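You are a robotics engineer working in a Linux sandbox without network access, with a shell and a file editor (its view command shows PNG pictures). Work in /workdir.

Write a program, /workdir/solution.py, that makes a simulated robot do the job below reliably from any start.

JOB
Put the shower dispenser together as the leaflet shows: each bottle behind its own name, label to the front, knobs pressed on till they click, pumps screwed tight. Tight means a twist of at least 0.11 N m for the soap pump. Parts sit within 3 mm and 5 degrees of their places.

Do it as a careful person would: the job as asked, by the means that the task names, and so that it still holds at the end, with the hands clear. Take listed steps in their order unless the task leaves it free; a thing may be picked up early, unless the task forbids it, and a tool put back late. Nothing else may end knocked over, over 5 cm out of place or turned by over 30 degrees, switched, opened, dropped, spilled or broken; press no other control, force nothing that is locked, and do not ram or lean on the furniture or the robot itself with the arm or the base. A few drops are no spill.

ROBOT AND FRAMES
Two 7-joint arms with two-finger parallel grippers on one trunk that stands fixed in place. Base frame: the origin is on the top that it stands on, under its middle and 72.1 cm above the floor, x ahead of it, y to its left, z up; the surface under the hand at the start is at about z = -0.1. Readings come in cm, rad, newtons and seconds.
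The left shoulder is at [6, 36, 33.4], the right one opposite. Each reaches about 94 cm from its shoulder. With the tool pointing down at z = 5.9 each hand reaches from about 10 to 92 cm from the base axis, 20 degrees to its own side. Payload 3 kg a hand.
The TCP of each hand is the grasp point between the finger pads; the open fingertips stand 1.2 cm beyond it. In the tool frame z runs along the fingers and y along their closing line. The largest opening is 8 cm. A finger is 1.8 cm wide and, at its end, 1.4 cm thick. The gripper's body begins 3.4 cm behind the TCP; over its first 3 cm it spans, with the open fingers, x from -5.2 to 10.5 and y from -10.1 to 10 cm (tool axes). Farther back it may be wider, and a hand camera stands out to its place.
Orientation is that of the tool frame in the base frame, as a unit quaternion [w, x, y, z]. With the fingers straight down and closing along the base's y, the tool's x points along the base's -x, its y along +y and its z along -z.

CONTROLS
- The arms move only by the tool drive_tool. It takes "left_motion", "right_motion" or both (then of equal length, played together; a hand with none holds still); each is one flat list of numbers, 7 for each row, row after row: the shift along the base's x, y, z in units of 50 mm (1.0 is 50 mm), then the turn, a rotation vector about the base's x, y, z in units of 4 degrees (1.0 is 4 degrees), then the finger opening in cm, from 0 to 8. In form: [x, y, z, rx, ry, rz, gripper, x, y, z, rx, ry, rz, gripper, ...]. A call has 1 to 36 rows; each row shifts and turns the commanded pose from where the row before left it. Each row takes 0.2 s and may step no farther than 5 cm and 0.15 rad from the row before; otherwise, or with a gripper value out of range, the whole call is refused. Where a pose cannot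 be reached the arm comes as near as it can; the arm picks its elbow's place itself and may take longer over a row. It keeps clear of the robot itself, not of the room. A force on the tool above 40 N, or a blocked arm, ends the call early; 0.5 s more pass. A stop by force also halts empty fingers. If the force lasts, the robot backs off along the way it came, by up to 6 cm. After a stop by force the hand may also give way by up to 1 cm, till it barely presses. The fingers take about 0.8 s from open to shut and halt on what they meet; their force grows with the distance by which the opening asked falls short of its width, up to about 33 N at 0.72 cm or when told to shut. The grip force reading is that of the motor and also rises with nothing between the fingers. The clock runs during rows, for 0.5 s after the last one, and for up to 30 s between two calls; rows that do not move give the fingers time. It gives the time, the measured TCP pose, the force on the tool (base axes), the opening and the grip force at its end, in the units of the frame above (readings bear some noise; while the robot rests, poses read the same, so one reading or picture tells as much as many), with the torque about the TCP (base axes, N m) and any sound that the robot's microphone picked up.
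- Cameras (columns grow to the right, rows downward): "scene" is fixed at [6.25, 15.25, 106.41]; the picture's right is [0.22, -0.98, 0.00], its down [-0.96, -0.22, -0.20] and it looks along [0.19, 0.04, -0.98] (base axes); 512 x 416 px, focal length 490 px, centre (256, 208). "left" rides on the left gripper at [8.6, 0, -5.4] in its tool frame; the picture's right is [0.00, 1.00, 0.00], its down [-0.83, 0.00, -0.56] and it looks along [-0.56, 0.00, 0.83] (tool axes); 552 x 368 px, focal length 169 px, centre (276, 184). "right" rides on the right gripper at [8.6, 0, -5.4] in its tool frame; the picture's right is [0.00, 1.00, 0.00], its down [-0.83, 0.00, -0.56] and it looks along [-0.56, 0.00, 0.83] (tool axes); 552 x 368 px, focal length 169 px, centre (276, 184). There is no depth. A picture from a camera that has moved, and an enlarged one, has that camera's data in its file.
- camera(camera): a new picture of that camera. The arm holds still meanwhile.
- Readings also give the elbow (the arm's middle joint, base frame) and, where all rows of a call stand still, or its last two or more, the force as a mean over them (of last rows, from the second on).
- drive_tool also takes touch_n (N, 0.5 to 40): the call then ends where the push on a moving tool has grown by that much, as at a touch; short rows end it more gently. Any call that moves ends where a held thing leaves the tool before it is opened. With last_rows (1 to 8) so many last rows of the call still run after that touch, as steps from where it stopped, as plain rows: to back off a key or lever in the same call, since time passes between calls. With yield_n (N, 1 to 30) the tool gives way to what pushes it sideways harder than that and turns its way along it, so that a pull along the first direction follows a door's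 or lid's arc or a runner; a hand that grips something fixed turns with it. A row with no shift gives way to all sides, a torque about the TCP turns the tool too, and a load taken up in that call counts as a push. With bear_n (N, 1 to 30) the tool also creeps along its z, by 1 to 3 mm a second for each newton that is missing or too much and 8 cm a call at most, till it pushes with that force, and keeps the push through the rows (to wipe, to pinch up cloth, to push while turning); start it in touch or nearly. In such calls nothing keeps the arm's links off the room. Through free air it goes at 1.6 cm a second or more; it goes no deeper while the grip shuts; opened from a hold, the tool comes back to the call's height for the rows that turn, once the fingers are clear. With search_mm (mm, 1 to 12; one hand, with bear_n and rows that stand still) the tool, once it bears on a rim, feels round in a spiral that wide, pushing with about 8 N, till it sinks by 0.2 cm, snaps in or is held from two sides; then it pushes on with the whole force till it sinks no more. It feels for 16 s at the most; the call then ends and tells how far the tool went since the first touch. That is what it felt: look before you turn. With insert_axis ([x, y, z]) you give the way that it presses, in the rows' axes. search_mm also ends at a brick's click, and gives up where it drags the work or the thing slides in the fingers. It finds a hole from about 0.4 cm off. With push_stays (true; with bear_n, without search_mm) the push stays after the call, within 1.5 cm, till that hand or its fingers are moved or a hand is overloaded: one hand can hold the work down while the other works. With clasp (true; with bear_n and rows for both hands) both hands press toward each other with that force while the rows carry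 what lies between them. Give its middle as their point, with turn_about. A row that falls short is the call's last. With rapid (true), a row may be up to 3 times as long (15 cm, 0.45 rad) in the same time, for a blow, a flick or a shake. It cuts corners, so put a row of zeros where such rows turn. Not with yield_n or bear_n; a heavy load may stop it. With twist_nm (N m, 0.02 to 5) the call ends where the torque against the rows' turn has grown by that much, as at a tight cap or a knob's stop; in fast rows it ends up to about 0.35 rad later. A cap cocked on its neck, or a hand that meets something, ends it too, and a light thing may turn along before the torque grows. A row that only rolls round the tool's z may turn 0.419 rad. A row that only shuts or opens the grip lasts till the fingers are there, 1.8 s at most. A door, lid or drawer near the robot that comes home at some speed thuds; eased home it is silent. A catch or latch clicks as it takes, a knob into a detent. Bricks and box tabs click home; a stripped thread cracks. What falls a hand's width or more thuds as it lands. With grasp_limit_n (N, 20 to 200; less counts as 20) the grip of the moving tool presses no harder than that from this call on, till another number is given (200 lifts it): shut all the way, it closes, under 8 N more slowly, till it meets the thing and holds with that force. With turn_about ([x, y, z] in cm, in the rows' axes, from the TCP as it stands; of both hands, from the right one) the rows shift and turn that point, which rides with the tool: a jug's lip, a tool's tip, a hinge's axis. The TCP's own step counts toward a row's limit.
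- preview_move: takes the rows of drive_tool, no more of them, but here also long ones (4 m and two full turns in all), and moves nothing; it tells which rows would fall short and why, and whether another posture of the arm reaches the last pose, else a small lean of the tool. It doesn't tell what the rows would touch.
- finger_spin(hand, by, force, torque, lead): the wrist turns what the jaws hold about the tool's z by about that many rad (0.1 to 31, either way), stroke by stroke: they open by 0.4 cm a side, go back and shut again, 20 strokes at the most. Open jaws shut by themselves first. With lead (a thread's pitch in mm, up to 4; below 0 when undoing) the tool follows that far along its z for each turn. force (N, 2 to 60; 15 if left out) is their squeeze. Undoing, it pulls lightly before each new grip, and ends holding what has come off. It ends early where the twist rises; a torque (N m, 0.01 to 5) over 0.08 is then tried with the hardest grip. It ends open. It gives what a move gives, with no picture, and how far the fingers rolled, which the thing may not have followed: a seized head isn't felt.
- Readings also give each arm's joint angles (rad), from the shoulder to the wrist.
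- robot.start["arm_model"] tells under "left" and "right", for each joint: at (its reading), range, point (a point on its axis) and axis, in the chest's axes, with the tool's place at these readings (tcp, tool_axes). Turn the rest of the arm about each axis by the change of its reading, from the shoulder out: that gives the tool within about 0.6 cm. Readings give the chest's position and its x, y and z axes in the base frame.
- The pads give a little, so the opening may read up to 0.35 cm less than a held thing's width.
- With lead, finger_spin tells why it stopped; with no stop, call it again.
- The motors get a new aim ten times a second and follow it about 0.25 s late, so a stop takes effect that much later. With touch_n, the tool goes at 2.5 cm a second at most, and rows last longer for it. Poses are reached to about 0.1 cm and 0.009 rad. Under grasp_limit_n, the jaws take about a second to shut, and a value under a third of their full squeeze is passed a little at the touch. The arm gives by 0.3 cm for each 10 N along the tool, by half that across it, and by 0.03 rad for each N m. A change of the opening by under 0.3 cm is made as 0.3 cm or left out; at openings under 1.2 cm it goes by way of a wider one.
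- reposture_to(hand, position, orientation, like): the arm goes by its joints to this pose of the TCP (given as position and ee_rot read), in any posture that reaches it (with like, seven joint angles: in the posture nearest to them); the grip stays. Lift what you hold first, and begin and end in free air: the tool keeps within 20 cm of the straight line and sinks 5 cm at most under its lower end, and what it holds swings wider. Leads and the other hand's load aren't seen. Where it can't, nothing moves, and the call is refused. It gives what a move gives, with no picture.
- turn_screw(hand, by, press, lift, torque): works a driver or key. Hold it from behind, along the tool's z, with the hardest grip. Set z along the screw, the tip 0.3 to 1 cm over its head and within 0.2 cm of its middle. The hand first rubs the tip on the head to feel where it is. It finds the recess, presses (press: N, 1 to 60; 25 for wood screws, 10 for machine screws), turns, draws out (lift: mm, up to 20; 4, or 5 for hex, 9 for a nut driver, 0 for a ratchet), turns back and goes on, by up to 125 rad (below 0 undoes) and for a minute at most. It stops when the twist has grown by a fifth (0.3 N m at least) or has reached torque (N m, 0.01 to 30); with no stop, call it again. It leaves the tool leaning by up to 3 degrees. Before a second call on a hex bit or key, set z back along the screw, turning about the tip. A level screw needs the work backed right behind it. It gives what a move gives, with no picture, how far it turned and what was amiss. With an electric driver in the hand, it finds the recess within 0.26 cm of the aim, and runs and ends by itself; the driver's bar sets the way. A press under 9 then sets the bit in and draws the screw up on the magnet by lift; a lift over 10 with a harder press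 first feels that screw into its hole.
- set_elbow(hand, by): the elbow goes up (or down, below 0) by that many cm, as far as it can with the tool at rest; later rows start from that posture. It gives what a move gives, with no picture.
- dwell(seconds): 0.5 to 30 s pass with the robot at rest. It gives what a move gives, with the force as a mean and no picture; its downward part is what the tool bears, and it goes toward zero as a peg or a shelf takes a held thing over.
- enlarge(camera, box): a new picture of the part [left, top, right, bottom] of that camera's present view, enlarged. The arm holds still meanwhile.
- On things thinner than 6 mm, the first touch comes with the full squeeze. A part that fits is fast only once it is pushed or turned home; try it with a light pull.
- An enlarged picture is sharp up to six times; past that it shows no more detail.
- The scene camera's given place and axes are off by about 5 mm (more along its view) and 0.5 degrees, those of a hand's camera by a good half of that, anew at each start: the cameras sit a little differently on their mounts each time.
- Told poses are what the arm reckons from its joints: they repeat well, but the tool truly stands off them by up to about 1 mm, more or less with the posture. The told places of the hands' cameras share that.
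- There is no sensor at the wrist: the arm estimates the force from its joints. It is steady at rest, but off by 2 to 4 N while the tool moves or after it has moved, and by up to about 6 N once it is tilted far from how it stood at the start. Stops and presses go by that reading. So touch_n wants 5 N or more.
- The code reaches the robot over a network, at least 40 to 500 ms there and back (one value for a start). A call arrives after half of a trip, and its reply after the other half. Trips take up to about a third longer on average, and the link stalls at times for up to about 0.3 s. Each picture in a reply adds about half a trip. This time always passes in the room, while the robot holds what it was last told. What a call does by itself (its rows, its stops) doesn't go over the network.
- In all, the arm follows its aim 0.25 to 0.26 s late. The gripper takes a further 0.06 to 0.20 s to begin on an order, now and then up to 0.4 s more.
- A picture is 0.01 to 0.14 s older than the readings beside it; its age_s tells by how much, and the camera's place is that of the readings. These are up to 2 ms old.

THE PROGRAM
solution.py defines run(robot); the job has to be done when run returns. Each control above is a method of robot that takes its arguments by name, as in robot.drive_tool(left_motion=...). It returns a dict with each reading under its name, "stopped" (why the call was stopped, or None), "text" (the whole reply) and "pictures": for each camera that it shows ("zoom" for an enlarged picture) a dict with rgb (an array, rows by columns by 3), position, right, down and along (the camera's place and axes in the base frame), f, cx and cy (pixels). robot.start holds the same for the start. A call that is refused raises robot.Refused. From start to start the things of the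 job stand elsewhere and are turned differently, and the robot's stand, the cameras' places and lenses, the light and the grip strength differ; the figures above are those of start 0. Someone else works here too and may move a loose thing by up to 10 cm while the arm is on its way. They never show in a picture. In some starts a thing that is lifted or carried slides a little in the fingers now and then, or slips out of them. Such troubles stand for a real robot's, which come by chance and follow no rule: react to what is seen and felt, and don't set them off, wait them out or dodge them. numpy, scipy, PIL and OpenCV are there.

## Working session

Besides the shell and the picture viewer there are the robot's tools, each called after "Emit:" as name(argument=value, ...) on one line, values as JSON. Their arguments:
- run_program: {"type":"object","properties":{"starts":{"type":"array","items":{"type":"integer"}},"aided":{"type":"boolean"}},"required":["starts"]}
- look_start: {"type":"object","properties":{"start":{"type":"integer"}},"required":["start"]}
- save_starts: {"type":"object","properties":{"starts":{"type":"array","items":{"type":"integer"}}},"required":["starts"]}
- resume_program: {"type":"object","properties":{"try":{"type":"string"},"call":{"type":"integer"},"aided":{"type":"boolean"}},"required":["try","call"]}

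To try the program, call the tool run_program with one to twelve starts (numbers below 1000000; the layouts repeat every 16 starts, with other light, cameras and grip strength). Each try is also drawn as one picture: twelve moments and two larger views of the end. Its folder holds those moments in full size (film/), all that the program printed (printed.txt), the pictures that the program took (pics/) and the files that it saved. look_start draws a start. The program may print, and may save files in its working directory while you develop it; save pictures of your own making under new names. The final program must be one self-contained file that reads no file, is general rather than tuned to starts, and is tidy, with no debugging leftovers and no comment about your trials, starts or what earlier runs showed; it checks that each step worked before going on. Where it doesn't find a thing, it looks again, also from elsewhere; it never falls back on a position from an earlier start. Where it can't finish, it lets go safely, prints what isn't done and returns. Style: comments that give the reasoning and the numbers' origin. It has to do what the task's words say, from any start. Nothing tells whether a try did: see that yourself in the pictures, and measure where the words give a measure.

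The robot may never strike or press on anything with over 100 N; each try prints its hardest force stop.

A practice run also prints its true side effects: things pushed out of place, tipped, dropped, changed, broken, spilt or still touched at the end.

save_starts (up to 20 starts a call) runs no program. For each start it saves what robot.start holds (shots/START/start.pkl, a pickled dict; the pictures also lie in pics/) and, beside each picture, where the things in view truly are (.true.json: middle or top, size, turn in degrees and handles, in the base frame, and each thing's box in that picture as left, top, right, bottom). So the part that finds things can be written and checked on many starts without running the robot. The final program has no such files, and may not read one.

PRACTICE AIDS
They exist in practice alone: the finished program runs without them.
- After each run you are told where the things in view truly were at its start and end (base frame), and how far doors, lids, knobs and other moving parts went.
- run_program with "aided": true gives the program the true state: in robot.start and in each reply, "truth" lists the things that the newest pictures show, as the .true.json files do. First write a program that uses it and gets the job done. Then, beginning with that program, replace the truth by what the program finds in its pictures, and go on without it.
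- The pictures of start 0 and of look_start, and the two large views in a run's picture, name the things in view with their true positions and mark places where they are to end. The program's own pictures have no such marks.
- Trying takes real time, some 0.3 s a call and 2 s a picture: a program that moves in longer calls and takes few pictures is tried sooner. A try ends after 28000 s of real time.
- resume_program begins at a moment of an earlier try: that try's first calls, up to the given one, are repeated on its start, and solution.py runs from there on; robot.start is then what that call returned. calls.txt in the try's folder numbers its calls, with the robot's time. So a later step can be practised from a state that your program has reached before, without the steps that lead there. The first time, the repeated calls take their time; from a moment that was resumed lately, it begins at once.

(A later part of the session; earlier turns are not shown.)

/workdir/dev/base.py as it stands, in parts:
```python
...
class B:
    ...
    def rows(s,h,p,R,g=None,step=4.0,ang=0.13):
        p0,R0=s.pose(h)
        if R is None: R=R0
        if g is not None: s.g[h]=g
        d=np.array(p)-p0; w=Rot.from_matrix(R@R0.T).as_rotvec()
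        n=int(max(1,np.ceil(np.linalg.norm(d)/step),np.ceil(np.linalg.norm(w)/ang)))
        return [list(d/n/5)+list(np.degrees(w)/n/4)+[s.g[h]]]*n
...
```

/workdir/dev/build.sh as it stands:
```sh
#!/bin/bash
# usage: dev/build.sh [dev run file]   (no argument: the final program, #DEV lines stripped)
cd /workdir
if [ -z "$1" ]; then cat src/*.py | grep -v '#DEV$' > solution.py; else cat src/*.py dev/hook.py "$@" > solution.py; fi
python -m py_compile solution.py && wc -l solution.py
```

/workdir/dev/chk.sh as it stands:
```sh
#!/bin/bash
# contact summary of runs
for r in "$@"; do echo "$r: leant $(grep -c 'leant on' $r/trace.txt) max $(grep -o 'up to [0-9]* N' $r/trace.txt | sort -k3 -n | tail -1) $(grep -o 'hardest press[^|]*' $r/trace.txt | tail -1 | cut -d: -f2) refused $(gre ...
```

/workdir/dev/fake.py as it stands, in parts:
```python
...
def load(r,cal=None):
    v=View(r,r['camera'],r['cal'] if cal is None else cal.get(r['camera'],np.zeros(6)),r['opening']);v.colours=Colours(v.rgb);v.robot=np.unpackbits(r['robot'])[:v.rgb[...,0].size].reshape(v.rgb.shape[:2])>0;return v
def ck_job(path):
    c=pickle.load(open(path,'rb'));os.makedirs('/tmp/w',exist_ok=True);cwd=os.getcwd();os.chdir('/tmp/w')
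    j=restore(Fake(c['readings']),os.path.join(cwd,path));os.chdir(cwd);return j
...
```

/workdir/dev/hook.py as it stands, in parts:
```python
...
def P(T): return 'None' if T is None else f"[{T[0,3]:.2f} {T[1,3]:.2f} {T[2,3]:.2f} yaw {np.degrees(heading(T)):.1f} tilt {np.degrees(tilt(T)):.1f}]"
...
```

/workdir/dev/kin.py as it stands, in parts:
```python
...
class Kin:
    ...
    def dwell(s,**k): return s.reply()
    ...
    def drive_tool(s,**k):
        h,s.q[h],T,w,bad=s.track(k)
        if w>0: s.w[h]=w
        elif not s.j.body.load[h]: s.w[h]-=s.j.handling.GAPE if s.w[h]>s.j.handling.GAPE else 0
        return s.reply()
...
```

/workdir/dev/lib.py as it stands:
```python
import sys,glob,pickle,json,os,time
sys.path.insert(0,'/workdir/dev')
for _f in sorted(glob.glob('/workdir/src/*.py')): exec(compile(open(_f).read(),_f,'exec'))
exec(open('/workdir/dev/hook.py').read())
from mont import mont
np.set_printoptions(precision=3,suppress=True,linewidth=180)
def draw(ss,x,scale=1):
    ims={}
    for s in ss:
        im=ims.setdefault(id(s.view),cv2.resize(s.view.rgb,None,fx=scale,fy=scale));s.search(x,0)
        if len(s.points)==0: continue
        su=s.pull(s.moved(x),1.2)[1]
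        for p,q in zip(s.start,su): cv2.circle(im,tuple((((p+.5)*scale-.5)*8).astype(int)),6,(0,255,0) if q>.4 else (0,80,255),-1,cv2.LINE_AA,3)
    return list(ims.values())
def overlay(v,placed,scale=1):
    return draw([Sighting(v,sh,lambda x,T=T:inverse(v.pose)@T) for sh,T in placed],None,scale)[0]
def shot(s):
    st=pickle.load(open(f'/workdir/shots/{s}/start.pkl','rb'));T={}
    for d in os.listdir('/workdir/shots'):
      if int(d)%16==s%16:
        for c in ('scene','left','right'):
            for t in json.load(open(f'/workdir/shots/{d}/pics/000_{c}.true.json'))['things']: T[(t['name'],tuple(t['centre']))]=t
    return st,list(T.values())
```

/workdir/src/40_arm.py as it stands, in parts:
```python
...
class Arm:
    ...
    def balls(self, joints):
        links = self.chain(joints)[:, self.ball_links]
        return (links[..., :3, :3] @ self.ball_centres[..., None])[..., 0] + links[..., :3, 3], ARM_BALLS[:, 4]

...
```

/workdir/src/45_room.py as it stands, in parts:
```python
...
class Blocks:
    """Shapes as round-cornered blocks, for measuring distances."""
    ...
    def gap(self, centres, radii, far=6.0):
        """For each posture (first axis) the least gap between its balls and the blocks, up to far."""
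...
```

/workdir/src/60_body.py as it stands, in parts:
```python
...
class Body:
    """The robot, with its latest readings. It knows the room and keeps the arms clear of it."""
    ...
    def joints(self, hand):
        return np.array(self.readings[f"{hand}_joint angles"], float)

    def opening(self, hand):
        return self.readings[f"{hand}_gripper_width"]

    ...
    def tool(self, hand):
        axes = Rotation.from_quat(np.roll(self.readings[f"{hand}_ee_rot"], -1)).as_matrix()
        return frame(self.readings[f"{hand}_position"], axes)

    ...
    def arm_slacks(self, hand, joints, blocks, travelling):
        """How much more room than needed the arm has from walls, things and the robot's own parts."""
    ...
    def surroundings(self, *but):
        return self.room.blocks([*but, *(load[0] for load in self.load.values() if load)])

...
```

```bash
cd /workdir && cat > dev/r6.py <<'EOF'
# practice only: lets parts fall on purpose at a random moment of their carriage, to exercise the recovery
DROPS={0:.8,1:.4,2:.4,3:.4,4:.6,5:.3,6:.3,7:.3,8:.3,9:.3}
_call=Body.call;_plan={};_rng=[]
def call_(b,control,**a):
    if not _rng: _rng.append(np.random.default_rng(int(b.robot.start['pictures']['scene']['rgb'].sum())%100000))
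    rng=_rng[0];robot=b.robot
    h=a.get('hand') or ('left' if 'left_motion' in a else 'right');l=b.load[h]
    if l and l[0].seat is None and control in('drive_tool','reposture_to'):
        part=l[0]
        if part not in _plan: _plan[part]=rng.integers(1,7) if rng.uniform()<DROPS[b.room.things.index(part)-3] else -1
        w=b.opening(h)+1.2;key=h+'_motion';rows=np.reshape(a.get(key,np.zeros(7)),(-1,7))
        if control=='reposture_to' or np.linalg.norm(rows[:,:3].sum(0))>.8:
            _plan[part]-=1
            if _plan[part]==0:
                if control=='drive_tool':
                    k=rng.integers(len(rows));rows[k:,6]=w;robot.drive_tool(**{**a,key:rows[:k+1].ravel().tolist()})
                else: _call(b,control,**a);robot.drive_tool(**{key:[0,0,0,0,0,0,w]*2})
                print('INDUCED',part.name,'call',robot.n) #DEV
                robot.dwell(seconds=1);control,a='drive_tool',{key:[0.]*7*3}
    return _call(b,control,**a)
Body.call=call_
def print(*a,**k):
    if 'file' in k: return builtins.print(*a,**k)
    builtins.print(*a,file=_log,flush=True)
    if str(a[0]).startswith(('Not done','Stopped','The disp')): builtins.print(str(a[0])[:60])
EOF
dev/build.sh dev/r6.py; cat > dev/tr.sh <<'EOF'
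#!/bin/bash
# troubles of runs, compact
for f in "$@"; do echo "== $f"; grep -E "^(INDUCED|[a-z ]+(dish|bottle|bar|knob|pump|round|down): |Stopped|A knob|examined|Not done)" $f/log.txt | sed -e 's/^[a-z ]*: the //' -e 's/; the commanded.*//' -e 's/, so its way.*//' -e 's/the force on the tool//' | grep -v "slipped out" | cut -c1-110 | uniq -c | sed 's/^ *1 //;s/^ *//' | tr '\n' ';' | cut -c1-${W:-1500}; echo; done
EOF
chmod +x dev/tr.sh
```

```text
2978 solution.py
```

Emit:
run_program(starts=[200,201,202,203,204,205,206,207], aided=true)

```text
start 200: the program ran to its end; ended at 1647 s after 880 calls; force stops 0; side effects: none; picture: runs/045_start200/film.png
truly, at the start (base frame, cm): dispenser caddy middle [40.2, -17.0, 5.1], turned -62.0 degrees; drip dish middle [25.0, -39.6, -0.2], turned -99.0 degrees; shampoo bottle middle [14.1, 10.0, 5.0], turned -45.0 degrees; conditioner bottle middle [28.1, 12.0, 5.0], turned -112.0 degrees; body wash bottle middle [20.8, -5.3, 5.0], turned -48.0 degrees; locking bar middle [37.4, 12.0, 0.4], turned -86.0 degrees; lock knob middle [33.9, -34.9, 0.1], turned -89.0 degrees; lock knob middle [32.4, -46.9, 0.1], turned -60.0 degrees; soap pump middle [40.9, -37.9, 6.3], turned -86.0 degrees; soap pump middle [41.4, -44.9, 6.3], turned -86.0 degrees; soap pump middle [41.8, -51.9, 6.3], turned -86.0 degrees; leaflet middle [61.7, -17.3, 12.4], turned -86.0 degrees
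truly, at the end (base frame, cm): dispenser caddy middle [40.2, -17.0, 5.1], turned -62.0 degrees; drip dish middle [37.7, -18.3, 0.6], turned 118.0 degrees; shampoo bottle middle [38.9, -9.9, 5.8], turned -63.0 degrees; conditioner bottle middle [42.1, -15.9, 5.8], turned -63.0 degrees; body wash bottle middle [45.3, -21.9, 5.8], turned -63.0 degrees; locking bar middle [42.2, -16.0, 9.3], turned -62.0 degrees; lock knob middle [37.1, -6.4, 10.8], turned -89.0 degrees; lock knob middle [47.2, -25.5, 10.8], turned 59.0 degrees; soap pump middle [41.3, -16.4, 7.8], turned -62.0 degrees; soap pump middle [44.5, -22.4, 7.8], turned -62.0 degrees; soap pump middle [38.0, -10.4, 7.8], turned -65.0 degrees; leaflet middle [61.7, -17.3, 12.4], turned -86.0 degrees
The dispenser is put together.

start 201: the program ran to its end; ended at 980 s after 572 calls; force stops 0; side effects: none; picture: runs/045_start201/film.png
truly, at the start (base frame, cm): dispenser caddy middle [26.9, -14.1, 5.6], turned -53.0 degrees; drip dish middle [33.3, -41.6, 0.4], turned -73.0 degrees; shampoo bottle middle [6.1, 9.6, 5.6], turned -8.0 degrees; conditioner bottle middle [-3.8, 19.7, 5.6], turned -77.0 degrees; body wash bottle middle [5.6, -10.1, 5.6], turned -34.0 degrees; locking bar middle [12.8, 15.5, 0.9], turned -42.0 degrees; lock knob middle [42.9, -26.8, 0.6], turned -42.0 degrees; lock knob middle [43.8, -34.7, 0.6], turned -44.0 degrees; soap pump middle [46.3, -21.3, 6.9], turned -47.0 degrees; soap pump middle [51.0, -26.5, 6.9], turned -47.0 degrees; soap pump middle [55.8, -31.6, 6.9], turned -47.0 degrees; leaflet middle [44.0, 5.2, 12.9], turned -50.0 degrees
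truly, at the end (base frame, cm): dispenser caddy middle [26.9, -14.1, 5.6], turned -53.0 degrees; drip dish middle [24.6, -15.7, 1.2], turned -53.0 degrees; shampoo bottle middle [24.5, -7.3, 6.4], turned -52.0 degrees; conditioner bottle middle [28.7, -12.7, 6.4], turned -52.0 degrees; body wash bottle middle [32.8, -18.2, 6.4], turned -53.0 degrees; locking bar middle [14.3, 9.0, 0.6], turned -28.0 degrees; lock knob middle [42.9, -26.8, 0.6], turned -42.0 degrees; lock knob middle [43.8, -34.7, 0.6], turned -44.0 degrees; soap pump middle [46.3, -21.3, 6.9], turned -47.0 degrees; soap pump middle [51.0, -26.5, 6.9], turned -47.0 degrees; soap pump middle [55.8, -31.6, 6.9], turned -47.0 degrees; leaflet middle [44.0, 5.2, 12.9], turned -50.0 degrees
Not done: locking bar, first knob, second knob, first pump,

start 202: the program ran to its end; ended at 1346 s after 741 calls; force stops 0; side effects: none; picture: runs/045_start202/film.png
truly, at the start (base frame, cm): dispenser caddy middle [39.2, -21.3, 5.7], turned -67.0 degrees; drip dish middle [17.7, -44.0, 0.5], turned -101.0 degrees; shampoo bottle middle [19.3, 9.8, 5.7], turned -54.0 degrees; conditioner bottle middle [34.0, 10.7, 5.7], turned -116.0 degrees; body wash bottle middle [22.4, -10.3, 5.7], turned -109.0 degrees; locking bar middle [42.4, 10.1, 1.0], turned -95.0 degrees; lock knob middle [32.0, -37.0, 0.7], turned -69.0 degrees; lock knob middle [28.5, -45.1, 0.7], turned -115.0 degrees; soap pump middle [37.3, -40.4, 7.0], turned -96.0 degrees; soap pump middle [36.6, -47.3, 7.0], turned -96.0 degrees; soap pump middle [35.9, -54.3, 7.0], turned -96.0 degrees; leaflet middle [61.9, -19.2, 13.0], turned -96.0 degrees
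truly, at the end (base frame, cm): dispenser caddy middle [39.2, -21.3, 5.7], turned -67.0 degrees; drip dish middle [36.6, -22.4, 1.3], turned -67.0 degrees; shampoo bottle middle [38.5, -14.2, 6.5], turned -68.0 degrees; conditioner bottle middle [41.3, -20.4, 6.5], turned -68.0 degrees; body wash bottle middle [44.0, -26.6, 6.5], turned -68.0 degrees; locking bar middle [41.3, -20.4, 10.0], turned -66.0 degrees; lock knob middle [37.0, -10.5, 11.4], turned -75.0 degrees; lock knob middle [45.6, -30.3, 11.4], turned 61.0 degrees; soap pump middle [37.6, -14.6, 8.5], turned -67.0 degrees; soap pump middle [40.3, -20.8, 8.5], turned -67.0 degrees; soap pump middle [43.0, -27.0, 8.5], turned -67.0 degrees; leaflet middle [61.9, -19.2, 13.0], turned -96.0 degrees
The dispenser is put together.

start 203: the program ran to its end; ended at 5377 s after 3622 calls; force stops 0; side effects: none; picture: runs/045_start203/film.png
truly, at the start (base frame, cm): dispenser caddy middle [35.6, -16.7, 5.2], turned -96.0 degrees; drip dish middle [18.8, -31.8, 0.0], turned -110.0 degrees; shampoo bottle middle [20.5, -1.0, 5.2], turned -90.0 degrees; conditioner bottle middle [34.8, 9.1, 5.2], turned -86.0 degrees; body wash bottle middle [28.0, 1.5, 5.2], turned -79.0 degrees; locking bar middle [43.1, 9.4, 0.5], turned -93.0 degrees; lock knob middle [28.3, -39.8, 0.2], turned -87.0 degrees; lock knob middle [26.5, -48.6, 0.2], turned -60.0 degrees; soap pump middle [40.8, -40.6, 6.5], turned -93.0 degrees; soap pump middle [40.4, -47.6, 6.5], turned -93.0 degrees; soap pump middle [40.1, -54.6, 6.5], turned -93.0 degrees; leaflet middle [56.0, -23.5, 12.5], turned -93.0 degrees
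truly, at the end (base frame, cm): dispenser caddy middle [35.6, -16.7, 5.2], turned -96.0 degrees; drip dish middle [32.8, -16.4, 0.8], turned -96.0 degrees; shampoo bottle middle [38.6, -10.3, 6.0], turned -96.0 degrees; conditioner bottle middle [37.9, -17.0, 6.0], turned -96.0 degrees; body wash bottle middle [37.1, -23.7, 6.0], turned -96.0 degrees; locking bar middle [37.9, -17.0, 9.5], turned -96.0 degrees; lock knob middle [36.7, -27.7, 11.0], turned -126.0 degrees; lock knob middle [39.0, -6.2, 10.9], turned -40.0 degrees; soap pump middle [40.8, -40.6, 6.5], turned -93.0 degrees; soap pump middle [40.4, -47.6, 6.5], turned -93.0 degrees; soap pump middle [40.1, -54.6, 6.5], turned -93.0 degrees
Not done: second knob, first pump, second pump, third pump

start 204: the program ran to its end; ended at 1594 s after 899 calls; force stops 0; side effects: none; picture: runs/045_start204/film.png
truly, at the start (base frame, cm): dispenser caddy middle [38.9, -13.1, 5.6], turned -110.0 degrees; drip dish middle [19.8, -33.3, 0.4], turned -58.0 degrees; shampoo bottle middle [18.7, 4.0, 5.6], turned -109.0 degrees; conditioner bottle middle [35.6, 21.9, 5.6], turned -112.0 degrees; body wash bottle middle [29.0, 9.6, 5.6], turned -81.0 degrees; locking bar middle [43.1, 14.1, 0.9], turned -87.0 degrees; lock knob middle [29.3, -32.0, 0.6], turned -92.0 degrees; lock knob middle [23.5, -45.7, 0.6], turned -107.0 degrees; soap pump middle [42.8, -36.4, 6.9], turned -90.0 degrees; soap pump middle [42.8, -43.4, 6.9], turned -90.0 degrees; soap pump middle [42.9, -50.4, 6.9], turned -90.0 degrees; leaflet middle [66.3, -13.4, 12.9], turned -87.0 degrees
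truly, at the end (base frame, cm): dispenser caddy middle [38.8, -13.1, 5.6], turned -110.0 degrees; drip dish middle [36.2, -12.1, 1.2], turned 70.0 degrees; shampoo bottle middle [43.3, -7.5, 6.4], turned -112.0 degrees; conditioner bottle middle [40.9, -13.9, 6.4], turned -112.0 degrees; body wash bottle middle [38.6, -20.3, 6.4], turned -112.0 degrees; locking bar middle [40.9, -13.8, 9.9], turned -110.0 degrees; lock knob middle [37.2, -24.0, 11.3], turned -127.0 degrees; lock knob middle [44.6, -3.7, 11.3], turned -50.0 degrees; soap pump middle [42.3, -7.1, 8.4], turned -111.0 degrees; soap pump middle [40.0, -13.5, 8.4], turned -111.0 degrees; soap pump middle [37.7, -19.9, 8.4], turned -111.0 degrees; leaflet middle [66.3, -13.4, 12.9], turned -87.0 degrees
The dispenser is put together.

start 205: the program ran to its end; ended at 1707 s after 1091 calls; force stops 0; side effects: none; picture: runs/045_start205/film.png
truly, at the start (base frame, cm): dispenser caddy middle [32.2, -19.0, 5.5], turned -80.0 degrees; shampoo bottle middle [27.9, 7.9, 5.4], turned -99.0 degrees; conditioner bottle middle [15.4, 7.2, 5.4], turned -127.0 degrees; body wash bottle middle [17.2, -11.4, 5.4], turned -60.0 degrees; locking bar middle [37.3, 8.7, 0.8], turned -92.0 degrees; lock knob middle [32.3, -35.0, 0.5], turned -100.0 degrees; lock knob middle [28.6, -39.1, 0.5], turned -105.0 degrees; soap pump middle [40.5, -41.4, 6.7], turned -87.0 degrees; soap pump middle [40.9, -48.4, 6.7], turned -87.0 degrees; soap pump middle [41.3, -55.4, 6.7], turned -87.0 degrees; leaflet middle [62.1, -29.9, 12.7], turned -81.0 degrees
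truly, at the end (base frame, cm): dispenser caddy middle [32.2, -19.0, 5.5], turned -80.0 degrees; drip dish middle [29.4, -19.5, 1.0], turned 100.0 degrees; shampoo bottle middle [33.2, -11.9, 6.2], turned -81.0 degrees; conditioner bottle middle [34.4, -18.6, 6.2], turned -81.0 degrees; body wash bottle middle [35.6, -25.3, 6.2], turned -81.0 degrees; locking bar middle [34.3, -18.7, 9.7], turned 100.0 degrees; lock knob middle [32.5, -8.0, 11.1], turned 85.0 degrees; lock knob middle [36.3, -29.2, 11.1], turned -94.0 degrees; soap pump middle [32.2, -12.1, 8.2], turned -80.0 degrees; soap pump middle [33.4, -18.8, 8.2], turned -81.0 degrees; soap pump middle [34.6, -25.5, 8.2], turned -80.0 degrees; leaflet middle [62.1, -29.9, 12.7], turned -81.0 degrees
The dispenser is put together.

start 206: the program ran to its end; ended at 1809 s after 1032 calls; force stops 0; side effects: none; picture: runs/045_start206/film.png
truly, at the start (base frame, cm): dispenser caddy middle [30.4, -16.5, 5.7], turned -78.0 degrees; drip dish middle [24.1, -45.7, 0.4], turned -70.0 degrees; shampoo bottle middle [12.2, 6.1, 5.6], turned -87.0 degrees; conditioner bottle middle [24.3, 13.7, 5.6], turned -66.0 degrees; body wash bottle middle [13.9, -4.0, 5.6], turned -85.0 degrees; locking bar middle [37.1, 14.0, 1.0], turned -80.0 degrees; lock knob middle [30.3, -32.2, 0.7], turned -77.0 degrees; lock knob middle [34.7, -49.1, 0.7], turned -88.0 degrees; soap pump middle [41.5, -36.7, 6.9], turned -85.0 degrees; soap pump middle [42.1, -43.6, 6.9], turned -85.0 degrees; soap pump middle [42.8, -50.6, 6.9], turned -85.0 degrees; leaflet middle [60.3, -3.1, 12.9], turned -90.0 degrees
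truly, at the end (base frame, cm): dispenser caddy middle [30.3, -16.5, 5.7], turned -78.0 degrees; drip dish middle [27.6, -17.2, 1.5], turned 102.0 degrees; shampoo bottle middle [31.2, -9.4, 6.4], turned -80.0 degrees; conditioner bottle middle [32.6, -16.1, 6.4], turned -80.0 degrees; body wash bottle middle [33.9, -22.7, 6.4], turned -80.0 degrees; locking bar middle [32.6, -16.1, 9.9], turned -78.0 degrees; lock knob middle [34.8, -26.7, 11.3], turned -121.0 degrees; lock knob middle [30.3, -5.5, 11.3], turned 105.0 degrees; soap pump middle [30.2, -9.6, 8.4], turned -79.0 degrees; soap pump middle [31.6, -16.3, 8.4], turned -78.0 degrees; soap pump middle [33.0, -22.9, 8.4], turned -79.0 degrees; leaflet middle [60.3, -3.1, 12.9], turned -90.0 degrees
The dispenser is put together.

start 207: the program ran to its end; ended at 1035 s after 610 calls; force stops 0; side effects: none; picture: runs/045_start207/film.png
truly, at the start (base frame, cm): dispenser caddy middle [42.8, -18.6, 5.3], turned -58.0 degrees; drip dish middle [23.1, -40.3, 0.0], turned -88.0 degrees; shampoo bottle middle [13.4, -1.0, 5.2], turned -42.0 degrees; conditioner bottle middle [21.4, 11.2, 5.2], turned -82.0 degrees; body wash bottle middle [17.6, -14.1, 5.2], turned -54.0 degrees; locking bar middle [39.0, 8.3, 0.6], turned -84.0 degrees; lock knob middle [35.7, -43.6, 0.3], turned -74.0 degrees; lock knob middle [39.5, -53.0, 0.3], turned -96.0 degrees; soap pump middle [44.4, -41.4, 6.5], turned -84.0 degrees; soap pump middle [45.2, -48.4, 6.5], turned -84.0 degrees; soap pump middle [45.9, -55.4, 6.5], turned -84.0 degrees; leaflet middle [66.3, -21.1, 12.5], turned -83.0 degrees
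truly, at the end (base frame, cm): dispenser caddy middle [42.8, -18.6, 5.3], turned -58.0 degrees; drip dish middle [40.5, -20.2, 0.8], turned -58.0 degrees; shampoo bottle middle [41.1, -11.7, 6.0], turned -60.0 degrees; conditioner bottle middle [44.7, -17.4, 6.0], turned -60.0 degrees; body wash bottle middle [48.3, -23.2, 6.0], turned -60.0 degrees; locking bar middle [44.7, -17.4, 9.5], turned -58.0 degrees; lock knob middle [39.0, -8.3, 10.9], turned 25.0 degrees; lock knob middle [50.4, -26.6, 10.9], turned 19.0 degrees; soap pump middle [40.3, -12.2, 8.0], turned -59.0 degrees; soap pump middle [47.5, -23.7, 8.0], turned -58.0 degrees; soap pump middle [43.9, -18.0, 8.0], turned -58.0 degrees; leaflet middle [66.3, -21.1, 12.5], turned -83.0 degrees
The dispenser is put together.
```

```bash
cd /workdir; W=1300 dev/tr.sh runs/045*; dev/chk.sh runs/045*
```

```text
== runs/045_start200
INDUCED drip dish call 64;examined drip dish 0.47 [36.79 -16.66 2.24 yaw -61.5 tilt 3.9];17 fingers met something on their way round the drip dish;drip dish has slid in the fingers;INDUCED third pump call 786;examined third pump 0.74 [42.89 -51.73 8.54 yaw -82.8 tilt 0.3];

== runs/045_start201
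INDUCED locking bar call 242;examined locking bar 0.74 [14.28 9.04 0.31 yaw 152.6 tilt 17.8];locking bar: no hand can get at the locking bar;examined locking bar 0.75 [14.28 9.04 0.30 yaw -27.4 tilt 17.9];locking bar: no hand can get at the locking bar;examined locking bar 0.75 [14.30 9.03 0.30 yaw -27.4 tilt 17.8];locking bar: no hand can get at the locking bar;examined locking bar 0.74 [14.29 9.04 0.30 yaw 152.6 tilt 17.8];locking bar: no hand can get at the locking bar;examined locking bar 0.75 [14.30 9.04 0.30 yaw 152.6 tilt 17.9];locking bar: no hand can get at the locking bar;examined locking bar 0.75 [14.29 9.04 0.30 yaw 152.6 tilt 17.9];locking bar: no hand can get at the locking bar;examined locking bar 0.75 [14.29 9.05 0.29 yaw 152.6 tilt 17.8];locking bar: no hand can get at the locking bar;examined locking bar 0.75 [14.28 9.04 0.30 yaw 152.6 tilt 17.8];locking bar: no hand can get at the locking bar;examined locking bar 0.75 [14.27 9.02 0.30 yaw -27.4 tilt 17.8];locking bar: no hand can get at the locking bar;examined locking bar 0.74 [14.29 9.05 0.29 yaw -27.4 tilt 17.8];locking bar: no hand can get at the locking bar;examined locking bar 0.74 [14.28 9.04 0.30 yaw -27.5 tilt 17.9];locking bar: no hand can get at the locking bar;examined locking bar 0.75 [14.30 9.06 0

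== runs/045_start202
INDUCED body wash bottle call 233;examined body wash bottle 0.72 [43.93 -26.57 0.62 yaw 113.0 tilt 0.3];

== runs/045_start203
drip dish has slid in the fingers;INDUCED drip dish call 56;examined drip dish 0.69 [22.25 -19.49 -0.79 yaw 70.2 tilt 0.5];INDUCED conditioner bottle call 189;examined conditioner bottle 0.68 [37.78 -16.97 0.10 yaw 83.9 tilt 0.1];INDUCED body wash bottle call 373;body wash bottle did not go down into its place;body wash bottle has slid in the fingers;INDUCED second knob call 531;examined second knob 0.23 [7.97 -26.28 -0.39 yaw 160.1 tilt 58.3];examined second knob 0.47 [28.75 -27.21 -1.35 yaw 82.1 tilt 91.5];second knob is not where it was;examined second knob 0.0 [6.25 -1.82 -0.08 yaw -0.6 tilt 13.3];examined second knob 0.06 [29.01 -26.29 -1.29 yaw 86.1 tilt 86.2];examined second knob 0.17 [7.39 -27.06 0.11 yaw -47.9 tilt 74.0];examined second knob 0.31 [63.81 -44.51 -1.19 yaw 88.9 tilt 60.5];examined second knob 0.0 [-3.44 -68.58 -0.42 yaw 0.5 tilt 12.8];examined second knob 0.15 [14.88 -44.99 -0.35 yaw 93.3 tilt 73.9];examined second knob 0.3 [66.74 -4.14 -1.01 yaw -2.6 tilt 109.0];second knob is nowhere to be seen;examined second knob 0.0 [6.32 -1.65 -0.04 yaw -0.4 tilt 10.0];examined second knob 0.06 [28.95 -26.42 -0.78 yaw 85.9 tilt 86.3];examined second knob 0.19 [7.25 -26.20 -0.23 yaw 159.1 tilt 58.1];examined second knob 0.3 [63.79 -44.50 -1.22 yaw 88.9 tilt 60.8];exami

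== runs/045_start204
INDUCED drip dish call 51;examined drip dish 0.71 [22.73 -31.82 1.40 yaw -48.9 tilt 178.6];examined shampoo bottle 0.74 [10.10 6.08 2.42 yaw -50.5 tilt 90.4];INDUCED shampoo bottle call 195;examined shampoo bottle 0.74 [24.76 -0.21 2.20 yaw -44.4 tilt 90.0];examined shampoo bottle 0.73 [23.01 -43.60 2.26 yaw -131.2 tilt 90.2];INDUCED conditioner bottle call 391;examined conditioner bottle 0.6 [41.62 -11.88 2.95 yaw -20.0 tilt 51.5];second knob is not where it was;examined second knob 0.63 [24.08 -48.72 -0.48 yaw 0.0 tilt 1.8];

== runs/045_start205
INDUCED shampoo bottle call 103;examined shampoo bottle 0.72 [33.22 -11.92 0.17 yaw 10.2 tilt 0.2];INDUCED conditioner bottle call 162;examined conditioner bottle 0.32 [33.68 -16.98 10.94 yaw -169.0 tilt 135.0];conditioner bottle is nowhere to be seen;examined conditioner bottle 0.39 [34.02 -16.30 8.14 yaw -169.3 tilt 115.5];conditioner bottle is nowhere to be seen;examined conditioner bottle 0.39 [34.30 -17.50 10.39 yaw -171.9 tilt 136.9];conditioner bottle is nowhere to be seen;examined conditioner bottle 0.35 [33.87 -15.69 6.76 yaw 100.4 tilt 104.4];examined conditioner bottle 0.71 [33.99 -16.53 2.47 yaw -80.4 tilt 49.7];examined body wash bottle 0.68 [17.25 -11.40 -0.53 yaw 30.7 tilt 0.1];INDUCED locking bar call 655;examined locking bar 0.71 [37.12 9.01 0.46 yaw -91.0 tilt 1.0];INDUCED second knob call 768;examined second knob 0.74 [42.82 -12.44 0.41 yaw -145.2 tilt 85.8];examined second knob 0.72 [52.57 2.02 0.37 yaw -90.4 tilt 87.8];

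== runs/045_start206
drip dish is not where it was;examined drip dish 0.7 [19.14 -53.06 1.39 yaw -69.1 tilt 179.8];INDUCED drip dish call 90;examined drip dish 0.56 [27.56 -17.13 2.29 yaw 102.0 tilt 173.9];INDUCED second pump call 448;examined second pump 0.62 [6.65 -17.58 1.29 yaw 95.0 tilt 90.0];examined second pump 0.61 [51.31 34.42 1.31 yaw 69.9 tilt 90.3];examined second pump 0.6 [51.56 35.52 1.33 yaw 66.3 tilt 90.4];second pump: something is under the second pump;examined second pump 0.59 [51.76 32.24 1.33 yaw 131.0 tilt 90.3];examined second pump 0.58 [51.29 32.72 1.29 yaw 102.1 tilt 90.3];examined second pump 0.61 [50.79 33.95 1.32 yaw 71.4 tilt 90.3];examined second pump 0.62 [50.60 47.54 1.25 yaw 42.6 tilt 89.8];examined second pump 0.68 [54.18 47.33 1.24 yaw -48.0 tilt 89.8];second pump is not where it was;examined second pump 0.65 [43.03 -43.56 9.13 yaw 69.8 tilt 0.4];

== runs/045_start207
INDUCED drip dish call 56;examined drip dish 0.71 [56.71 16.09 -0.67 yaw 174.5 tilt 0.1];INDUCED first knob call 296;examined first knob 0.77 [51.62 -61.42 -0.65 yaw -162.2 tilt 1.0];

runs/045_start200: leant 0 max   refused 4 posture 2 felt 1 beside 2 heard  2 snap 1 thud  cpu 81.
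runs/045_start201: leant 0 max   refused 4 posture 0 felt 0 beside 0 heard  1 thud  cpu 209
runs/045_start202: leant 0 max   refused 2 posture 0 felt 1 beside 0 heard  2 snap  cpu 78.
runs/045_start203: leant 0 max   refused 8 posture 23 felt 0 beside 5 heard  1 snap 2 thud  cpu 476
runs/045_start204: leant 0 max   refused 2 posture 1 felt 1 beside 2 heard  2 snap 3 thud 2 thud  cpu 152
runs/045_start205: leant 0 max   refused 0 posture 1 felt 0 beside 0 heard  1 snap 1 snap 3 thud  cpu 170
runs/045_start206: leant 3 max up to 45 N  44 N refused 20 posture 0 felt 0 beside 0 heard  1 snap 1 snap 1 thud  cpu 153
runs/045_start207: leant 0 max   refused 0 posture 1 felt 0 beside 0 heard  2 snap 2 thud  cpu 68.
```

```bash
cd /workdir
grep -n -i "lean" runs/045_start206/trace.txt | cut -c1-520; awk '/INDUCED second pump/{f=1} /checkpoint 9 /{f=0} f' runs/045_start206/log.txt | grep -v "trial\|checkpoint [tx]\|label\|legs\|seek\|turned\|width\|nozzle" | cut -c1-135 | uniq -c | sed 's/^ *1 //' | head -100
```

```text
666:593 1067.8 drive_tool {'left_motion': ([0.02, -0.08, -5.36, -0.24, 0.09, -0.15], 3, 0.0), 'touch_n': 7.0} -> [42.7, -43.72, 13.11] F [1.7, -0.1, 0.8] M [0.23, -0.4, 0.37] w 3.22 29.8 the left forearm leant on something, up to 23 N
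667:594 1069.2 drive_tool {'left_motion': ([0.0, 0.0, -3.28, 0.0, 0.0, 0.0], 9, 0.0), 'touch_n': 7.0} -> [42.71, -43.8, 13.1] F [0.3, 0.2, 0.5] M [0.13, -0.33, 0.44] w 3.22 29.5 the left forearm leant on something, up to 45 N | hardest press of base, trunk or arm so far: 44 N | stopped in row 4 (left hand): the arm was blocked (forearm on something outside); the commanded pose is now the measured one
668:595 1072.7 drive_tool {'left_motion': ([0.0, 0.0, 7.13, 0.0, 0.0, 0.0], 3, 0.0), 'touch_n': 12.0} -> [42.69, -43.8, 20.17] F [0.0, -2.5, -3.0] M [-0.03, -0.67, 0.11] w 3.22 29.7 the left forearm leant on something, up to 6 N | hardest press of base, trunk or arm so far: 44 N
INDUCED second pump call 448
second pump: the second pump slipped out of the fingers
TROUBLE at call 450
examined second pump 0.62 [6.65 -17.58 1.29 yaw 95.0 tilt 90.0]
RELAY
take second pump left 14.64 [0.18 0.08 1.20 yaw -97.5 tilt 105.1] [ 0.94  0.65  0.5   2.33 -0.06  0.08 -1.07]
   no way reposture_to was refused: it found no way there; nothing moved
take second pump left 14.99 [0.18 0.08 1.20 yaw 82.5 tilt 105.1] [1.19 0.59 0.35 2.29 0.61 0.13 1.55]
   confirm [6.53 -17.56 1.48 yaw 93.6 tilt 90.6] 0.69
   station [51.13 34.50 1.35 yaw 71.9 tilt 90.0]
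   lowered [0.13 0.05 -0.01 yaw 0.3 tilt 0.5] [1.2 0.9 0.6] True
examined second pump 0.61 [51.31 34.42 1.31 yaw 69.9 tilt 90.3]
RELAY
take second pump left 10.75 [0.19 0.08 1.20 yaw 22.2 tilt 108.4] [ 0.09  0.52 -0.03  2.25 -0.12  0.69 -0.17]
   confirm [51.30 34.47 1.46 yaw 69.2 tilt 90.6] 0.71
second pump: the second pump slipped out of the fingers
TROUBLE at call 543
examined second pump 0.6 [51.56 35.52 1.33 yaw 66.3 tilt 90.4]
RELAY
take second pump left 11.0 [0.19 0.08 1.20 yaw -157.7 tilt 108.4] [ 0.    0.52  0.04  2.25 -0.21  0.7  -3.32]
   confirm [51.48 35.49 1.40 yaw 61.6 tilt 92.1] 0.69
   grip [-0.05  0.01  0.03] [ 0.56  1.79 -0.41] 0.76
   station [43.12 -43.56 9.16 yaw 131.9 tilt 0.0]
   rack [-0.00 -0.11 0.00 yaw -0.3 tilt 0.0]
   grip [0.04 0.   0.01] [-0.11  0.09 -0.14] 0.77
   lowered [0.08 -0.04 -0.44 yaw 0.1 tilt 0.3] [-0.7 -1.5 -0.4] False
   lowered [-0.24 0.31 2.78 yaw -0.6 tilt 0.7] [0.3 0.2 0.5] True
second pump: something is under the second pump
TROUBLE at call 594
   station [51.70 32.08 1.35 yaw 131.9 tilt 90.0]
   grip [-0.02  0.03 -0.02] [-0.03 -1.09  0.35] 0.75
   lowered [0.00 -0.01 0.02 yaw 0.1 tilt 0.2] [-1.1 -0.1 -0.2] True
examined second pump 0.59 [51.76 32.24 1.33 yaw 131.0 tilt 90.3]
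RELAY
take second pump left 11.38 [0.19 0.08 1.20 yaw -157.9 tilt 91.2] [ 0.05  0.46  0.02  2.45  0.04  0.25 -2.39]
   confirm [51.78 32.16 1.40 yaw 127.0 tilt 91.9] 0.74
   grip [-0.07  0.07  0.01] [ 0.64 -0.18 -0.09] 0.67
   station [51.09 33.21 1.35 yaw 101.9 tilt 90.0]
   grip [ 0.01 -0.06  0.  ] [-0.18 -0.29  0.01] 0.68
   lowered [-0.01 -0.04 0.08 yaw -0.1 tilt 0.3] [-0.3 -1.4  0.7] True
examined second pump 0.58 [51.29 32.72 1.29 yaw 102.1 tilt 90.3]
RELAY
take second pump left 11.36 [0.19 0.07 1.20 yaw 21.3 tilt 91.2] [ 0.1   0.46 -0.02  2.45  0.07  0.26  0.23]
   confirm [51.29 32.75 1.39 yaw 99.3 tilt 91.3] 0.73
   grip [-0.03  0.09  0.02] [-0.03  0.   -0.19] 0.76
   station [51.13 34.50 1.35 yaw 71.9 tilt 90.0]
   grip [-0.    0.01  0.02] [ 0.01 -0.01 -0.13] 0.75
   lowered [-0.04 -0.05 0.06 yaw 0.2 tilt 0.1] [ 0.3 -1.9  0.8] True
examined second pump 0.61 [50.79 33.95 1.32 yaw 71.4 tilt 90.3]
RELAY
take second pump left 10.61 [0.18 0.08 1.20 yaw 22.4 tilt 108.4] [ 0.09  0.51 -0.02  2.26 -0.1   0.69 -0.15]
   confirm [50.73 34.03 1.49 yaw 71.5 tilt 90.3] 0.69
   grip [-0.1  -0.03  0.08] [ 0.17 -0.15 -0.49] 0.69
   station [50.65 47.54 1.35 yaw 41.9 tilt 90.0]
   grip [-0.07  0.04  0.02] [0.36 0.17 0.25] 0.74
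   lowered [-0.01 0.02 0.02 yaw 0.2 tilt 0.4] [ 0.  -0.5  0.7] True
examined second pump 0.62 [50.60 47.54 1.25 yaw 42.6 tilt 89.8]
RELAY
take second pump left 11.39 [0.18 0.08 1.20 yaw -156.8 tilt 108.4] [ 0.87  0.84 -0.9   2.3   0.73  0.64  1.72]
   confirm [50.55 47.55 1.36 yaw 36.7 tilt 92.2] 0.67
   grip [-0.02  0.11 -0.02] [ 1.14  2.04 -0.86] 0.79
   station [54.17 47.43 1.35 yaw -48.1 tilt 90.0]
   grip [-0.    0.01 -0.04] [ 0.09 -0.09  0.06] 0.78
   lowered [0.02 0.00 0.04 yaw 0.2 tilt 0.3] [-1.4 -0.5  0.1] True
examined second pump 0.68 [54.18 47.33 1.24 yaw -48.0 tilt 89.8]
RELAY
take second pump left 10.71 [0.18 0.08 1.20 yaw 22.8 tilt 117.0] [ 0.44  0.66 -0.54  2.57 -0.   -0.36 -2.36]
   confirm [54.27 47.28 1.45 yaw -49.9 tilt 90.6] 0.7
   grip [-0.11  0.11  0.05] [-0.44 -0.44 -0.45] 0.72
   station [43.01 -43.57 9.16 yaw 131.9 tilt 0.0]
   rack [-0.27 -0.10 0.00 yaw -0.1 tilt 0.0]
   grip [-0.01  0.   -0.01] [ 0.05 -0.16 -0.23] 0.73
   lowered [-0.03 -0.01 -0.47 yaw -0.4 tilt 0.2] [-0.1 -2.4  0.7] False
   lowered [-0.02 -0.12 1.74 yaw 0.2 tilt 0.4] [ 0.5 -4.  -0.6] True
take second pump right 1.49 [0.00 0.00 4.00 yaw 90.0 tilt 180.0] [-0.2  -0.08  0.    2.8  -0.    0.42 -0.93]
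find second pump 0.56 [42.93 -43.66 9.16 yaw 71.2 tilt 0.0]
second pump: the second pump is not where it was
TROUBLE at call 854
examined second pump 0.65 [43.03 -43.56 9.13 yaw 69.8 tilt 0.4]
take second pump right 1.51 [0.00 0.00 4.00 yaw 90.0 tilt 180.0] [-0.14 -0.08 -0.06  2.8  -0.01  0.42  0.16]
find second pump 0.72 [43.03 -43.55 9.14 yaw 69.8 tilt 0.0]
   grip [-0.01 -0.08 -0.02] [-0.54  0.19  0.48] 0.77
   caddy [0.05 0.08 -0.03 yaw 0.0 tilt 0.0] 0.75 [0.05 0.08 -0.03 yaw 0.0 tilt 0.0] 0.75
   grip [ 0.01  0.02 -0.02] [-0.14  0.04 -0.83] 0.77
   lowered [0.00 0.07 0.04 yaw 0.1 tilt 0.2] [ 2.2 -0.4  0.7] False
   caddy [-0.02 -0.02 -0.01 yaw 0.0 tilt 0.0] 0.72 [-0.02 -0.02 -0.01 yaw 0.0 tilt 0.0] 0.72
   grip [ 0.02  0.   -0.01] [-0.05  0.23  0.74] 0.76
   lowered [-0.03 0.01 0.00 yaw 0.3 tilt 0.1] [ 1.6 -0.3  1.4] True
   caddy [0.09 0.02 0.02 yaw 0.0 tilt 0.0] 0.71 [0.09 0.02 0.02 yaw 0.0 tilt 0.0] 0.71
   seat second pump [-0.02 0.00 -0.01 yaw 0.4 tilt 0.0] 0.79 [-0.01 0.01 -0.12 yaw 0.5 tilt 0.2] 0.8
```

```bash
cd /workdir && cat src/40_arm.py | sed -n 1,60p; cat src/45_room.py | sed -n 45,117p; cd dev; cat > /tmp/t.py <<'EOF'
from fake import *
j=ck_job('../runs/045_start206/ck_t594.pkl');b=j.body
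q=b.joints('left');print(q,P(b.tool('left')),b.readings['left_elbow'])
print(b.arm_slacks('left',q,b.surroundings(),False).ravel())
c,r=b.arms['left'].balls(q)
for t in j.kit.things:
    if t.pose is not None:
        g=[Blocks([(t.shape,t.pose)]).gap(c[:,k:k+1],r[k:k+1])[0] for k in range(len(r))];k=np.argmin(g)
        if g[k]<4: print(t.name,round(g[k],1),b.arms['left'].ball_links[k],c[0,k],r[k])
EOF
PYTHONPATH=$PYTHONPATH:. python /tmp/t.py; grep -B1 "station \[43.12" ../runs/045_start206/log.txt
```

```text
# ---------------------------------------------------------------------------
# Arm kinematics
# ---------------------------------------------------------------------------

class Arm:
    """The joint chain given in the start's arm model. All methods take many postures at once."""

    def __init__(self, start, hand):
        model = start["arm_model"][hand]
        chest = frame(start["chest position"], np.array(start["chest axes"], float).T)
        self.at = np.array(model["at"])
        self.low, self.high = np.array(model["range"]).T
        self.points = apply(chest, model["point"])
        self.axes = unit(np.array(model["axis"]) @ chest[:3, :3].T)
        self.tool = chest @ frame(model["tcp"], Rotation.from_matrix(np.array(model["tool_axes"]).T).as_matrix())
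        self.shoulder = self.points[0]
        self.roll_sign = np.sign(self.axes[6] @ self.tool[:3, 2])
        self.cross = np.array([np.cross(np.eye(3), axis) for axis in self.axes])
        self.ball_links = ARM_BALLS[:, 0].astype(int)
        upright = self.chain(np.zeros(7))[0]
        self.ball_centres = np.array([apply(inverse(upright[link]), self.shoulder + ball[1:4])
                                      for link, ball in zip(self.ball_links, ARM_BALLS)])

    def chain(self, joints):
        """How each link has moved from the model's posture: (postures, 7, 4, 4)."""
        angles = (np.atleast_2d(joints) - self.at)[..., None, None]
        turns = np.eye(3) + np.sin(angles) * self.cross + (1 - np.cos(angles)) * (self.cross @ self.cross)
        links = np.zeros(turns.shape[:2] + (4, 4))
        links[..., :3, :3], links[..., 3, 3] = turns, 1
        links[..., :3, 3] = self.points - (turns @ self.points[..., None])[..., 0]
        for k in range(1, 7):
            links[:, k] = links[:, k - 1] @ links[:, k]
        return links

    def tool_pose(self, joints):
        return self.chain(joints)[:, 6] @ self.tool

    def balls(self, joints):
        links = self.chain(joints)[:, self.ball_links]
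        return (links[..., :3, :3] @ self.ball_centres[..., None])[..., 0] + links[..., :3, 3], ARM_BALLS[:, 4]

    def joint_lines(self, links):
        turns = links[..., :3, :3]
        return (turns @ self.points[..., None])[..., 0] + links[..., :3, 3], (turns @ self.axes[..., None])[..., 0]

    def solve(self, goals, seeds, rounds=40, spare=0.04):
        """Damped least squares from each seed: the postures, and which of them reach their goal."""
        joints = np.array(seeds, float)
        goals = np.broadcast_to(goals, (len(joints), 4, 4))
        todo = np.arange(len(joints))
        for _ in range(rounds):
            links = self.chain(joints[todo])
            tool = links[:, 6] @ self.tool
            # A radian counts as much as 20 cm.
            error = np.hstack([(goals[todo, :3, 3] - tool[:, :3, 3]) / 20,
                               turn_vector(goals[todo, :3, :3] @ tool[:, :3, :3].transpose(0, 2, 1))])
            size = np.linalg.norm(error, axis=1)
            points, axes = self.joint_lines(links)
            slopes = np.concatenate([np.cross(axes, tool[:, None, :3, 3] - points) / 20, axes], 2)
            free = np.ones((len(todo), 7, 1))
                rows.append((inverse(pose @ frame(middle)), half, min(radius, *half[:2]), apply(pose, solid)))
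        self.rows = [(back, half, radius, spots.min(0), spots.max(0)) for back, half, radius, spots in rows]

    def gap(self, centres, radii, far=6.0):
        """For each posture (first axis) the least gap between its balls and the blocks, up to far."""
        gaps = np.full(centres.shape[:2], far)
        reach = np.broadcast_to(radii, gaps.shape)
        x, y, z = np.ascontiguousarray(centres.transpose(2, 0, 1))
        wide = reach + far
        for back, half, radius, low, high in self.rows:
            near = (z - wide < high[2]) & (y - wide < high[1]) & (y + wide > low[1]) \
                & (x - wide < high[0]) & (x + wide > low[0])
            if near.any():
                out = np.abs(apply(back, centres[near])) - half + (radius, radius, 0)
                side = np.hypot(*np.maximum(out[:, :2], 0).T) + np.minimum(out[:, :2].max(1), 0) - radius
                distance = np.hypot(np.maximum(side, 0), np.maximum(out[:, 2], 0)) \
                    + np.minimum(np.maximum(side, out[:, 2]), 0)
                gaps[near] = np.minimum(gaps[near], distance - reach[near])
        return gaps.min(1)


def carried(poses, balls):
    """Centres and radii of balls that ride on each of the poses."""
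    return balls[:, :3] @ poses[:, :3, :3].transpose(0, 2, 1) + poses[:, None, :3, 3], balls[:, 3]


def finger_balls(opening):
    one = FINGER_BALLS + (0, opening / 2, 0, 0)
    return np.vstack([one, one * (1, -1, 1, 1)])


def ball_gap(one, other):
    distances = np.linalg.norm(one[0][:, :, None] - other[0][:, None], axis=3)
    return (distances - one[1][:, None] - other[1]).min((1, 2))


class Room:
    """The table, the walls at three of its edges, and the things on it."""

    def __init__(self, things):
        self.things = things
        self.level = 0.0            # the top's height
        self.cruise = 28.0          # travel stays above this: anything might stand lower down, unseen or moved
        self.table, self.width = None, None
        self.bar_rest = None        # where the bar first lay: its wooden rest stays there

    def wall_gap(self, centres, radii):
        local = apply(inverse(self.table), centres)
        return (np.minimum(-local[..., 0], self.width / 2 - np.abs(local[..., 1])) - radii).min(-1)

    def spots(self, step, inset):
        """A grid of points on the table's top."""
        deep, across = np.arange(inset - TABLE_DEEP, -inset, step), np.arange(inset, self.width - inset, step)
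        return apply(self.table, list(itertools.product(deep, across - self.width / 2, [self.level])))

    def placed(self, but=()):
        names = [thing.name for thing in but]
        return [(thing.shape, thing.pose) for thing in self.things
                if thing.pose is not None and thing.name not in names]

    def share_in_sight(self, eye, points, thing):
        """The share of these points, on or near a thing, that the other things leave in sight from there."""
        hidden = np.zeros(len(points), bool)
        for shape, pose in self.placed([thing, *thing.bearers]):
            hidden |= shape.hides(apply(inverse(pose), eye), apply(inverse(pose), points))
        return 1 - hidden.mean()

    def blocks(self, but=(), extra=()):
        # The leaflet leans back; an upright block round it would claim the air above it.
        return Blocks([(LEAFLET_BERTH, pose @ LEAFLET_LEAN) if shape is LEAFLET else (shape, pose)
                       for shape, pose in [*self.placed(but), *extra]])


[ 1.676  1.396 -0.958  1.04  -0.681  0.311 -1.272] [42.71 -43.80 13.10 yaw -28.0 tilt 109.3] [9.39, 3.52, 34.22]
[28.818 11.458  3.084  5.7    1.622  3.7   -0.134  4.583  5.    42.156 26.585]
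   legs 2 drift [-0.02 -0.02  0.04 -0.01 -0.08  0.01  0.03] [ 1.73  1.27 -0.98  1.16 -0.59  0.29 -1.42]
   station [43.12 -43.56 9.16 yaw 131.9 tilt 0.0]
```

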